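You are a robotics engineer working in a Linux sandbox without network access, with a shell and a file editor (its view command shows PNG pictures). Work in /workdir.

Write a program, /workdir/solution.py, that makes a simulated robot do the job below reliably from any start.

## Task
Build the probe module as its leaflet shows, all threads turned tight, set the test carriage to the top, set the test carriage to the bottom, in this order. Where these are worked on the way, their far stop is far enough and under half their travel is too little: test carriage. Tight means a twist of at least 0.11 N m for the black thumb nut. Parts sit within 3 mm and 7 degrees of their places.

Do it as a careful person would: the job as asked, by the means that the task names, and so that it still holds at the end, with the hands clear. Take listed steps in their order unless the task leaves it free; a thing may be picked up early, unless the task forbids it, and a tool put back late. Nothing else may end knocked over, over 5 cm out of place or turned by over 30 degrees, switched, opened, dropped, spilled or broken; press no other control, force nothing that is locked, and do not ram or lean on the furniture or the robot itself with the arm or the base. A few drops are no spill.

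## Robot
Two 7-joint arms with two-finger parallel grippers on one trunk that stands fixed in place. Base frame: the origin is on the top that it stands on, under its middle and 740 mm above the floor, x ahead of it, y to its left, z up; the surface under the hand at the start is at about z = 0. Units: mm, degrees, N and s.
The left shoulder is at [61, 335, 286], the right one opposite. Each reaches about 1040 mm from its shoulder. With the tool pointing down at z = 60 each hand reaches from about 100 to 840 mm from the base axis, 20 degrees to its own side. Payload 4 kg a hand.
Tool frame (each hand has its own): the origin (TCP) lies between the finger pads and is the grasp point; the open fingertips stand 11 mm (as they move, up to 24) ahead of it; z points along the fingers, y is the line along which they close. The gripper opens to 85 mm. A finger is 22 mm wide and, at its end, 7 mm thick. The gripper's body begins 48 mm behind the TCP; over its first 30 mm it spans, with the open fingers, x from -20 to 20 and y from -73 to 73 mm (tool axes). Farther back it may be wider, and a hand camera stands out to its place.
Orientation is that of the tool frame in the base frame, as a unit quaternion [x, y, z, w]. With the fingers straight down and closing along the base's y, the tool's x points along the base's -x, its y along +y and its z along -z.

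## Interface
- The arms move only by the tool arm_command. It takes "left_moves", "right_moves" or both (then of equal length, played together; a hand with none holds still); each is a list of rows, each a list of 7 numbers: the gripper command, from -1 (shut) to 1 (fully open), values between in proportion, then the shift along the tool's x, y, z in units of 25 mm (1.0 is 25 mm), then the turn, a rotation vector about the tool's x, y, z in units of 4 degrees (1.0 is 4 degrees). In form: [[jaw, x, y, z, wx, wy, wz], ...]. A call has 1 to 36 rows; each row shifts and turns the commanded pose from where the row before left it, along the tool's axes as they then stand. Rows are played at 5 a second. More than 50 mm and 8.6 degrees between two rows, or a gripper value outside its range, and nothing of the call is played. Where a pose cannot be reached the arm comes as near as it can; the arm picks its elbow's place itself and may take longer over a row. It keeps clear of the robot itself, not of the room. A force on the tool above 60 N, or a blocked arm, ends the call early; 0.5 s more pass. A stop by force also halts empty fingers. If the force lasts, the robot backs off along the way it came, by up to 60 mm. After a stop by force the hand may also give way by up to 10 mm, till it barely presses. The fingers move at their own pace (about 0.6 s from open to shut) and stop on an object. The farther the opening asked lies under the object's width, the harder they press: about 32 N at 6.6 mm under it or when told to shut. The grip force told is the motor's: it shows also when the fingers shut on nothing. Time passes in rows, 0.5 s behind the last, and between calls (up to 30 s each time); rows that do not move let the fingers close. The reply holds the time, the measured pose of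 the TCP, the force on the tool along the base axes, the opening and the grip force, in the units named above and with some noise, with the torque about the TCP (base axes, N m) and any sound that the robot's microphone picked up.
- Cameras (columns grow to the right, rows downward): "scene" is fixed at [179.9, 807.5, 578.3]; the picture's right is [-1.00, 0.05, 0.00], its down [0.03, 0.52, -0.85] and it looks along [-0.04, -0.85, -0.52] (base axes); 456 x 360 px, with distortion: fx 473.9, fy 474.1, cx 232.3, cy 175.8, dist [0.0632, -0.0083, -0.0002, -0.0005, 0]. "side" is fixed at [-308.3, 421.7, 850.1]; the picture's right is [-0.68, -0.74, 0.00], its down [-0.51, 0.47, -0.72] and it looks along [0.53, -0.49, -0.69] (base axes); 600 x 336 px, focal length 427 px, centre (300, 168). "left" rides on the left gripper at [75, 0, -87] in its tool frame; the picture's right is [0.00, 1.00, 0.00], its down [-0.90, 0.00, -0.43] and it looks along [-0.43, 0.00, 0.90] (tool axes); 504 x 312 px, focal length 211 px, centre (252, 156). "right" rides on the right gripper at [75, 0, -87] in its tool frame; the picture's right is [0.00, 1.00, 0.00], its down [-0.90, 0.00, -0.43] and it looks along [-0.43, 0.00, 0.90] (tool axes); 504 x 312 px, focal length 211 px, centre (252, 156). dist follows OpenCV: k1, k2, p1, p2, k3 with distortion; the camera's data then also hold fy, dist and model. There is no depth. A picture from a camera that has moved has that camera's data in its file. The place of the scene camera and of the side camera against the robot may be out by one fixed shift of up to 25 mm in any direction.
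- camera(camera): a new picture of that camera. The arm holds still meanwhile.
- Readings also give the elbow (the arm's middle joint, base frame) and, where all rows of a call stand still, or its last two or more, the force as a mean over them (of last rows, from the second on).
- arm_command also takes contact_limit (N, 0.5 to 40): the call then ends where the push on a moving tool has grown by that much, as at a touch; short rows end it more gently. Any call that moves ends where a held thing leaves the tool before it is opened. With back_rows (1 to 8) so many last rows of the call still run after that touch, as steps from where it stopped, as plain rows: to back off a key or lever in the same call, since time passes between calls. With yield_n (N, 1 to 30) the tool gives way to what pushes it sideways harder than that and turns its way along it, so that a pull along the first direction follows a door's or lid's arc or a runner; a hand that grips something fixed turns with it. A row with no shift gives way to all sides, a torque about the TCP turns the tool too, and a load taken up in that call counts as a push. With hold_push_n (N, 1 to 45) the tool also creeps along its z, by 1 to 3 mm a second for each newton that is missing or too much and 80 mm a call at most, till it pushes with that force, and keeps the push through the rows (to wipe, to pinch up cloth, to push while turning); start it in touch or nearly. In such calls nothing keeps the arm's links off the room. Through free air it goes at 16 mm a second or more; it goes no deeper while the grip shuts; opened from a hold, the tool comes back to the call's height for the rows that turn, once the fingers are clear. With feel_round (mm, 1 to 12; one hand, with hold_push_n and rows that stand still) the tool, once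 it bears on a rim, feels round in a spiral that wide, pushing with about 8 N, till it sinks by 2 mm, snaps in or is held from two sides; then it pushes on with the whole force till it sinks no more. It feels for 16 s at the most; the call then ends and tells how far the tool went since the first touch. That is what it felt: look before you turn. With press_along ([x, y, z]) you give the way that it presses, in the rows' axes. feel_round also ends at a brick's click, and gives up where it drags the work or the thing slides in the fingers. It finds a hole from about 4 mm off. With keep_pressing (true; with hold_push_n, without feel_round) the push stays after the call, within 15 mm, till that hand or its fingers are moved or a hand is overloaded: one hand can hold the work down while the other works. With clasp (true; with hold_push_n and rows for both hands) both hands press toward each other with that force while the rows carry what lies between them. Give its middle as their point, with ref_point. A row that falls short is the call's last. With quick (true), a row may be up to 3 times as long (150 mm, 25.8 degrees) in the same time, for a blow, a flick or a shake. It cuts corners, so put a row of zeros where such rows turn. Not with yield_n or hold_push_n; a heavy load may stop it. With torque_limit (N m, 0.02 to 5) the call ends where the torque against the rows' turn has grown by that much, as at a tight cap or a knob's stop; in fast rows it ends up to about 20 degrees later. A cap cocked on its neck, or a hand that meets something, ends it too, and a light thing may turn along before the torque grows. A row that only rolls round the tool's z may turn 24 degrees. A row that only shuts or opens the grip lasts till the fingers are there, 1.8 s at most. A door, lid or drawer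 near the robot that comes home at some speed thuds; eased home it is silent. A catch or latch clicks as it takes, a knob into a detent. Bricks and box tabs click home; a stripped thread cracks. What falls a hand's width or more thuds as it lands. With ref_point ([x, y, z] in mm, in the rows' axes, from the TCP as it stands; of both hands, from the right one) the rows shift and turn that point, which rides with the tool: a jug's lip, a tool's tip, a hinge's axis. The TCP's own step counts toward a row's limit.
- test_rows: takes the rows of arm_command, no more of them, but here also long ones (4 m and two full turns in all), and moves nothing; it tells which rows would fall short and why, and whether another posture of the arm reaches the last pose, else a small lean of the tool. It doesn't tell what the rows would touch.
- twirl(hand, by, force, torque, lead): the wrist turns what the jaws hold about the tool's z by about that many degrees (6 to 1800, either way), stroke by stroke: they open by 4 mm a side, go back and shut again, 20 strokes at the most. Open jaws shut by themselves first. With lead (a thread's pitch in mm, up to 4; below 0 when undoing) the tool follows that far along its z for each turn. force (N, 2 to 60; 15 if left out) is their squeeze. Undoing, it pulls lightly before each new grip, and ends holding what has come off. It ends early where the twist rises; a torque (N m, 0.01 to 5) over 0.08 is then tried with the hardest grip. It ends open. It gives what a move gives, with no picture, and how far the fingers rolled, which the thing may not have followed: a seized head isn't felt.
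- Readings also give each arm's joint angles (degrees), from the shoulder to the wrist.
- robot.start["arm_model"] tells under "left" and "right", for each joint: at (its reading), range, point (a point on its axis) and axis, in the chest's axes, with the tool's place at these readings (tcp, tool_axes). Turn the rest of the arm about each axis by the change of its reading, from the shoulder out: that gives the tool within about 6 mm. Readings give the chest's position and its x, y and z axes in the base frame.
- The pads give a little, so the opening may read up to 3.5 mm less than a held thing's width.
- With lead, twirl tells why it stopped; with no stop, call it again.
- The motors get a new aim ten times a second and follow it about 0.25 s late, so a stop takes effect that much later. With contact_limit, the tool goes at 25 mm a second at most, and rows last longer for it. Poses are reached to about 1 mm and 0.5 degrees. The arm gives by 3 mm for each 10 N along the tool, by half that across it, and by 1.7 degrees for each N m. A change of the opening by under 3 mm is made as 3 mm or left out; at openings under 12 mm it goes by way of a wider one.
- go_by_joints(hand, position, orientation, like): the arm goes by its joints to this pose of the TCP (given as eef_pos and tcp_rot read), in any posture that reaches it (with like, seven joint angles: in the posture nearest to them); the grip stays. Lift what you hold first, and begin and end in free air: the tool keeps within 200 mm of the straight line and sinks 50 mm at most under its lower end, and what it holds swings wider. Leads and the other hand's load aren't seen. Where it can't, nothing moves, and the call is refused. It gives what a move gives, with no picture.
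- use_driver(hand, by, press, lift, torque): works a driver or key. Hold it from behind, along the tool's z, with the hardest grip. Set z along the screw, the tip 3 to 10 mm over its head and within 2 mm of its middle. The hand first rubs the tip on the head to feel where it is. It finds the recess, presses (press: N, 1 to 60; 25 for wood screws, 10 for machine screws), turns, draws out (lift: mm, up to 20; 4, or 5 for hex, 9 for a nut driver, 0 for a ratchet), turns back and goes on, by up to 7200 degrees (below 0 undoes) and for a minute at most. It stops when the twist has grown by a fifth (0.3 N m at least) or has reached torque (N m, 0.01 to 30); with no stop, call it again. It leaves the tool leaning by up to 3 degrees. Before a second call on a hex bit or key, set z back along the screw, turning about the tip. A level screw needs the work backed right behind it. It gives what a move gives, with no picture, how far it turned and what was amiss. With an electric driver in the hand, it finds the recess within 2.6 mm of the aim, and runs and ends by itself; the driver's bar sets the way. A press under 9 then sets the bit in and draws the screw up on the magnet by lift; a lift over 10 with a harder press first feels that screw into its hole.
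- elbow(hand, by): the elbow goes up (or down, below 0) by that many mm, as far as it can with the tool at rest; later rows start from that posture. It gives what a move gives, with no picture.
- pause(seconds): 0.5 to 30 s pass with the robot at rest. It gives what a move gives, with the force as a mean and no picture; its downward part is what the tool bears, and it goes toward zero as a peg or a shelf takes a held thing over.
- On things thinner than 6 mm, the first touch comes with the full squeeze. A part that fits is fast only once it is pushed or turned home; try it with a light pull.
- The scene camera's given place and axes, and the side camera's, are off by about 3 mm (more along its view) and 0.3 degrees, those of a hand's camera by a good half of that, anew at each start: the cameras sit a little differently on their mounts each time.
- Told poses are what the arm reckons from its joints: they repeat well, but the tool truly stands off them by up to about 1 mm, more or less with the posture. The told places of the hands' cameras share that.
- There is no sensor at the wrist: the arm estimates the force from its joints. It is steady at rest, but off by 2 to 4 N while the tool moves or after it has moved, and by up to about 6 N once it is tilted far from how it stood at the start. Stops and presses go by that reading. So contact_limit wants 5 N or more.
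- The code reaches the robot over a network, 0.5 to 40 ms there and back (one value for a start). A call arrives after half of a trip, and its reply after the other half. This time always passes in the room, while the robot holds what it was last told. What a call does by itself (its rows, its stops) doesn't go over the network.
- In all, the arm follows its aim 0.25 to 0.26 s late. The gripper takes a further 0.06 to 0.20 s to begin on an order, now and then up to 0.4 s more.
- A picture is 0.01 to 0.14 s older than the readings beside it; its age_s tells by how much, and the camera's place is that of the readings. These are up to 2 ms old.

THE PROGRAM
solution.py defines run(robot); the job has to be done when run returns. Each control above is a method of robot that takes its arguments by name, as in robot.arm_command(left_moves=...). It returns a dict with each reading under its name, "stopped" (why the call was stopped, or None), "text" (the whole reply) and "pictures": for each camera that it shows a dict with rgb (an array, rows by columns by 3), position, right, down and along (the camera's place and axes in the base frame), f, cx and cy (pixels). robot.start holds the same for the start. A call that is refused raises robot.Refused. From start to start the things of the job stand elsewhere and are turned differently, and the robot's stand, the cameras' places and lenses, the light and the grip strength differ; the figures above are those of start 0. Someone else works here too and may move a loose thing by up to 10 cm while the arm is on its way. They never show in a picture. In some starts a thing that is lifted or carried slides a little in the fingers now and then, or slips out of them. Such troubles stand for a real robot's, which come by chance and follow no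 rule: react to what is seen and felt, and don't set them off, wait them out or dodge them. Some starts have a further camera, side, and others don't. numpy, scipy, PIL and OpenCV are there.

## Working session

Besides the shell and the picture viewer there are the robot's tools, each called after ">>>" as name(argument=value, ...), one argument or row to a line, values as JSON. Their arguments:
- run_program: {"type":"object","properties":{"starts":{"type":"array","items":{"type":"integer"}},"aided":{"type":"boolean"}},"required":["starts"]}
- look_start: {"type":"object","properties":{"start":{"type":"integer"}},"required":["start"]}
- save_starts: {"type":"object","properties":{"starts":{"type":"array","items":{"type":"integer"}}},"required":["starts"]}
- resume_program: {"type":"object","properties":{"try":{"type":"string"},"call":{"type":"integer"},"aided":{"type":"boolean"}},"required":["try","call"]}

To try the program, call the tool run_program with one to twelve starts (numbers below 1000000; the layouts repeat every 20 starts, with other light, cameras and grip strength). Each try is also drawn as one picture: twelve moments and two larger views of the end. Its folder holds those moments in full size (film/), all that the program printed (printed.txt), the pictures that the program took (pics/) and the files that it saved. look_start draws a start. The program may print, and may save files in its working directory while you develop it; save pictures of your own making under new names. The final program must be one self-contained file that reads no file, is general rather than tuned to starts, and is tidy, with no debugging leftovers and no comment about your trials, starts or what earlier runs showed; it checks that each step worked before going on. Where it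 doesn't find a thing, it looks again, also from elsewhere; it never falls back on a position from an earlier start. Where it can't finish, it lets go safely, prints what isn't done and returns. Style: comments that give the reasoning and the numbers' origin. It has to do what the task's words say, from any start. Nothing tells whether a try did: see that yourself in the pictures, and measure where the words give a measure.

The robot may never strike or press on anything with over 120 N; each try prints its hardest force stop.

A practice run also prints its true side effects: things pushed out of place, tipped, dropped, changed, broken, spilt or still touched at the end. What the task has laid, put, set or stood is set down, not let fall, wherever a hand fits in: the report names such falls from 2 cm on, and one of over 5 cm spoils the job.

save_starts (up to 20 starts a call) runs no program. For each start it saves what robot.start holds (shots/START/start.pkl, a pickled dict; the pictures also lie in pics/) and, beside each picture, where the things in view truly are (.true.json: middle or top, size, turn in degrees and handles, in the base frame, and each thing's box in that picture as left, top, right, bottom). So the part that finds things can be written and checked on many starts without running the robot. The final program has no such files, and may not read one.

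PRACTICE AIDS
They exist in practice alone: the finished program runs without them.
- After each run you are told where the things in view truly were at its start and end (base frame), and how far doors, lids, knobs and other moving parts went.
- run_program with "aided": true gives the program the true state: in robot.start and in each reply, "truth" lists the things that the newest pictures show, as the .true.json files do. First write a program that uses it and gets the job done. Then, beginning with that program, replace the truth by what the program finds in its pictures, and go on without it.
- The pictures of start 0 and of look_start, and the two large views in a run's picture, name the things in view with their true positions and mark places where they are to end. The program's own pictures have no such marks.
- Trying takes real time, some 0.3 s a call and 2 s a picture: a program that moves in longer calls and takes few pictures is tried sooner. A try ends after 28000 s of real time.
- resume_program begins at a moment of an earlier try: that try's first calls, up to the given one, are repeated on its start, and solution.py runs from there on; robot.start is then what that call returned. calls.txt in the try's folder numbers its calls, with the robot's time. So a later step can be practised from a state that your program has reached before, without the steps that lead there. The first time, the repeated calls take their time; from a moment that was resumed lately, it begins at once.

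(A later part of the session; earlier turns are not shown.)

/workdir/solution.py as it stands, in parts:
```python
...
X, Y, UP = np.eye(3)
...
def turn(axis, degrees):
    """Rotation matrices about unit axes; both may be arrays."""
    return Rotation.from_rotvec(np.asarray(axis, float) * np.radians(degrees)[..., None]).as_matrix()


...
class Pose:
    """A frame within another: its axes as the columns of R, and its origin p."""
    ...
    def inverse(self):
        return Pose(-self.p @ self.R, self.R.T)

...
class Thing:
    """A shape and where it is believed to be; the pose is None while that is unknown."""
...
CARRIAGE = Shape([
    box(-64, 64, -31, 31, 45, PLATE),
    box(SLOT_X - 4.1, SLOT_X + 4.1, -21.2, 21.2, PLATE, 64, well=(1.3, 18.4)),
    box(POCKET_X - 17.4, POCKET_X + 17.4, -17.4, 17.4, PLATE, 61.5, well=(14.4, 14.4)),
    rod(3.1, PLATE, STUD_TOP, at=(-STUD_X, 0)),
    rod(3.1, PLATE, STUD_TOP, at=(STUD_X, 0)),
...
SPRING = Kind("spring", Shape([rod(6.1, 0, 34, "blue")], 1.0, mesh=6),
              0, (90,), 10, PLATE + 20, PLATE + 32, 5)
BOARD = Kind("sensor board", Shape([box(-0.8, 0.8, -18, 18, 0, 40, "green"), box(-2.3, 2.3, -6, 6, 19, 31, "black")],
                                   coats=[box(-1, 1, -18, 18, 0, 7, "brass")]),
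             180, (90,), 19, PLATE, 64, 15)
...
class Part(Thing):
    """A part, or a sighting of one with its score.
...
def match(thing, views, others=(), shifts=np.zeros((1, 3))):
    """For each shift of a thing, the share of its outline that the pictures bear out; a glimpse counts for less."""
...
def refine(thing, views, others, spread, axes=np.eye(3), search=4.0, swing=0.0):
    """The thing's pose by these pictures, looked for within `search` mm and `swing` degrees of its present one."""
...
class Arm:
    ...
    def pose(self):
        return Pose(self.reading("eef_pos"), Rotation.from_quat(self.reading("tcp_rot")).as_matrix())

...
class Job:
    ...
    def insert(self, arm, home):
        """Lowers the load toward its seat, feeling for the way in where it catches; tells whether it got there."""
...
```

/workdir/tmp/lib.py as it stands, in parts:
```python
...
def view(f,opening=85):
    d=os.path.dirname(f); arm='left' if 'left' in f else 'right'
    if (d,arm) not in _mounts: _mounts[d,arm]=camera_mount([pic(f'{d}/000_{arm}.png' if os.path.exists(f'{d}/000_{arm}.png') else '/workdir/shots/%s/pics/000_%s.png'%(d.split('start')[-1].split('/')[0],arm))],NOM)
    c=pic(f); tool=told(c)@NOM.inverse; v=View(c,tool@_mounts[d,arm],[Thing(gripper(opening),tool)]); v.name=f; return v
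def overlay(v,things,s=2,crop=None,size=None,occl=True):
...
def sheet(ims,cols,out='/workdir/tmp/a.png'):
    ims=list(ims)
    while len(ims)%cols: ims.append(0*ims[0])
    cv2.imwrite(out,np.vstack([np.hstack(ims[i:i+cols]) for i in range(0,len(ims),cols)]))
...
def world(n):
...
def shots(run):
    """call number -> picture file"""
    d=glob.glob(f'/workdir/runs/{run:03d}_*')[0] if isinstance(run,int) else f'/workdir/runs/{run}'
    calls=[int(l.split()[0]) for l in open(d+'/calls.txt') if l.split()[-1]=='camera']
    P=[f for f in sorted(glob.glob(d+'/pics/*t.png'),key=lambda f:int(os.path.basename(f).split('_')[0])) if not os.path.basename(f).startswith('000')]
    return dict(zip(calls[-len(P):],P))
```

View /workdir/tmp/a.png

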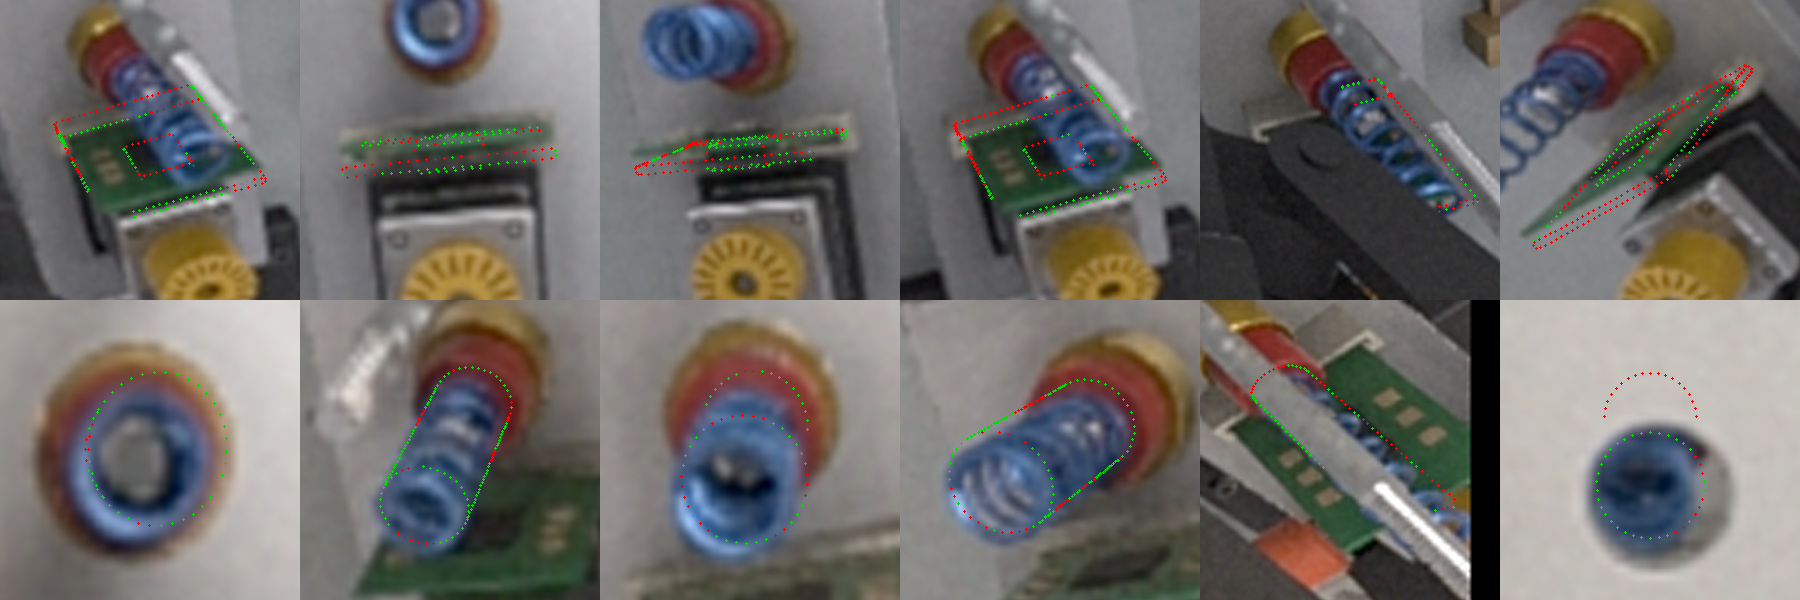

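View /workdir/tmp/cs_061_start108.png

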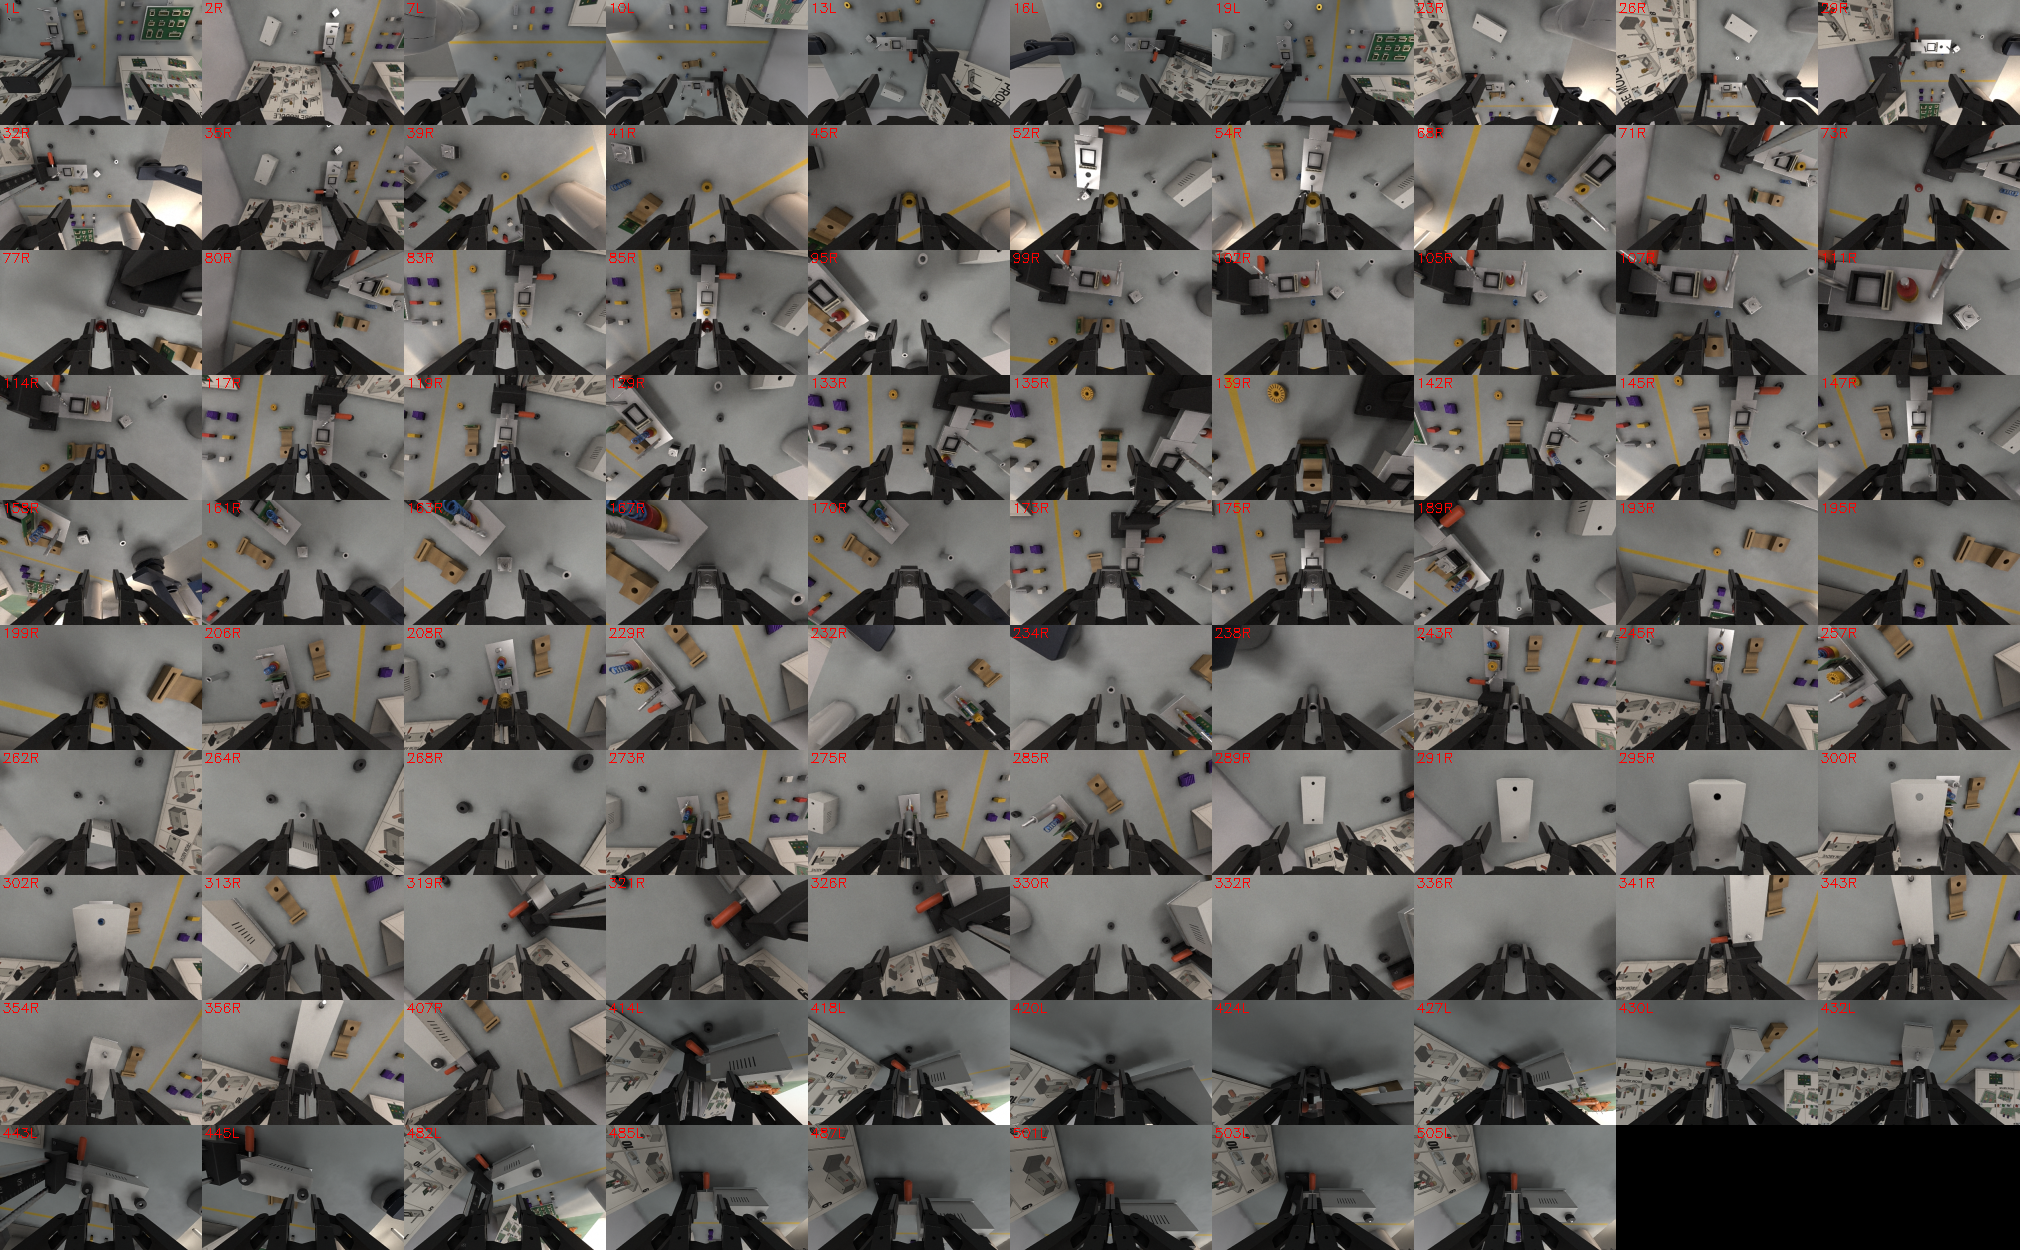

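```bash
cd /workdir; export OMP_NUM_THREADS=1; sed -n 1099,1108p solution.py; grep -n "BOARD\b" solution.py | head -30; cat > tmp/cs4.py <<'E'
import sys; sys.path.insert(0,'/workdir/tmp')
from lib import *
ims=[]
def rel(run,n,calls,kind,seat,opening):
    S=shots(run); W=world(n%20)
    V=[view(S[c],opening) for c in calls]
    C=Thing(CARRIAGE,W['S']); print(run,'true stand',W['S'].p)
    C.pose=refine(C,V,[],[2,2,2,.01,.01,.01],search=4); print(' stand as seen',C.pose.p)
    for yaw in ((0,180) if kind is BOARD else (0,)):
        t=Part(kind,Pose(np.array(seat)+C.pose.p-W['S'].p,turn(UP,yaw)))
        nominal=t.pose.p.copy()
        t.pose=refine(t,V,[C],[2,2,4,2,2,2 if kind is BOARD else .01],search=5)
        print(' yaw',yaw,'off nominal',t.pose.p-nominal,'in stand',(C.pose.inverse@t.pose).p,'tilt',round(t.pose.tilt,1),'yaw',round(t.pose.yaw,1),'match',match(t,V,[C]))
        ims.extend(overlay(v,[t,C],crop=t,size=300) for v in V)
rel('060_start107',107,(166,193,295,297,319,350),BOARD,[341.8,55,55],40)
rel('061_start108',108,(129,158,189,229,257,285),SPRING,[321,5,75],40)
sheet(ims,6)
E
python tmp/cs4.py
```

```text
    def seated_at(self, kind, x):
        return next((part for part in self.seated
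                     if part.kind is kind and abs((self.stand.inverse @ part.pose.p)[0] - x) < 10), None)

    def seat(self, part, x):
        """Takes note that a part is on its way home at x; it is given the pose that it has there."""
        yaw = part.pose.yaw - self.stand.yaw
        yaw -= wrap(yaw, min(part.kind.period, 180) or 1)
        part.pose, part.views = self.carriage.pose @ Pose([x, 0, part.kind.seat], turn(UP, yaw)), []
        self.seated.append(part)
407:BOARD = Kind("sensor board", Shape([box(-0.8, 0.8, -18, 18, 0, 40, "green"), box(-2.3, 2.3, -6, 6, 19, 31, "black")],
444:STEPS = [(BUSH, HOLE_X), (PLUNGER, HOLE_X), (SPRING, HOLE_X), (BOARD, SLOT_X), (MOTOR, POCKET_X), (WHEEL, POCKET_X),
486:        return self.kind is BOARD and not self.lying and self.foot < 3
1147:        for kinds in ([HOLDER, COVER], [BUSH, PLUNGER, SPRING, BOARD, MOTOR, WHEEL, NUT, TUBE], [STRANGER]):
1230:        if kind is BOARD and not tipped:
1662:                    if held > 4 or kind is BOARD and part.lying:
1857:            self.checked = [part for part in self.checked if part.kind not in (SPRING, BOARD)]
1913:        if kind is BOARD and not tipped:
2087:        if kind is BOARD and part.foot < 1 and part.lying:
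2129:        load = [part for part in bench.loose if part.kind is BOARD and holder.distance(part.middle) < 12]
2159:        tools = [tool for tool, _ in grasps(board, 0, [BOARD.low], [0], [0])]
2253:                arm.press(9, rows=3, feel_round=2 if kind is BOARD else 4)
2260:        return excess() < min(mouth - 3, 8) and off < (2.5 if kind is BOARD else 6)
2316:                best = 115 if part.kind is BOARD else 90    # from right beside it, the board would be seen edge-on
060_start107 true stand [345.  55.   0.]
 stand as seen [344.4   54.93   0.3 ]
 yaw 0 off nominal [-1.08 -0.55 -0.49] in stand [-4.28 -0.55 54.51] tilt 1.1 yaw -0.5 match [0.53]
 yaw 180 off nominal [-1.01  0.01 -0.19] in stand [-4.21  0.01 54.81] tilt 1.3 yaw -179.9 match [0.52]
061_start108 true stand [345.   5.   0.]
 stand as seen [345.68   4.79   0.77]
 yaw 0 off nominal [ 0.79 -1.14 -0.47] in stand [-23.21  -1.14  74.53] tilt 0.9 yaw -0.0 match [0.61]
```

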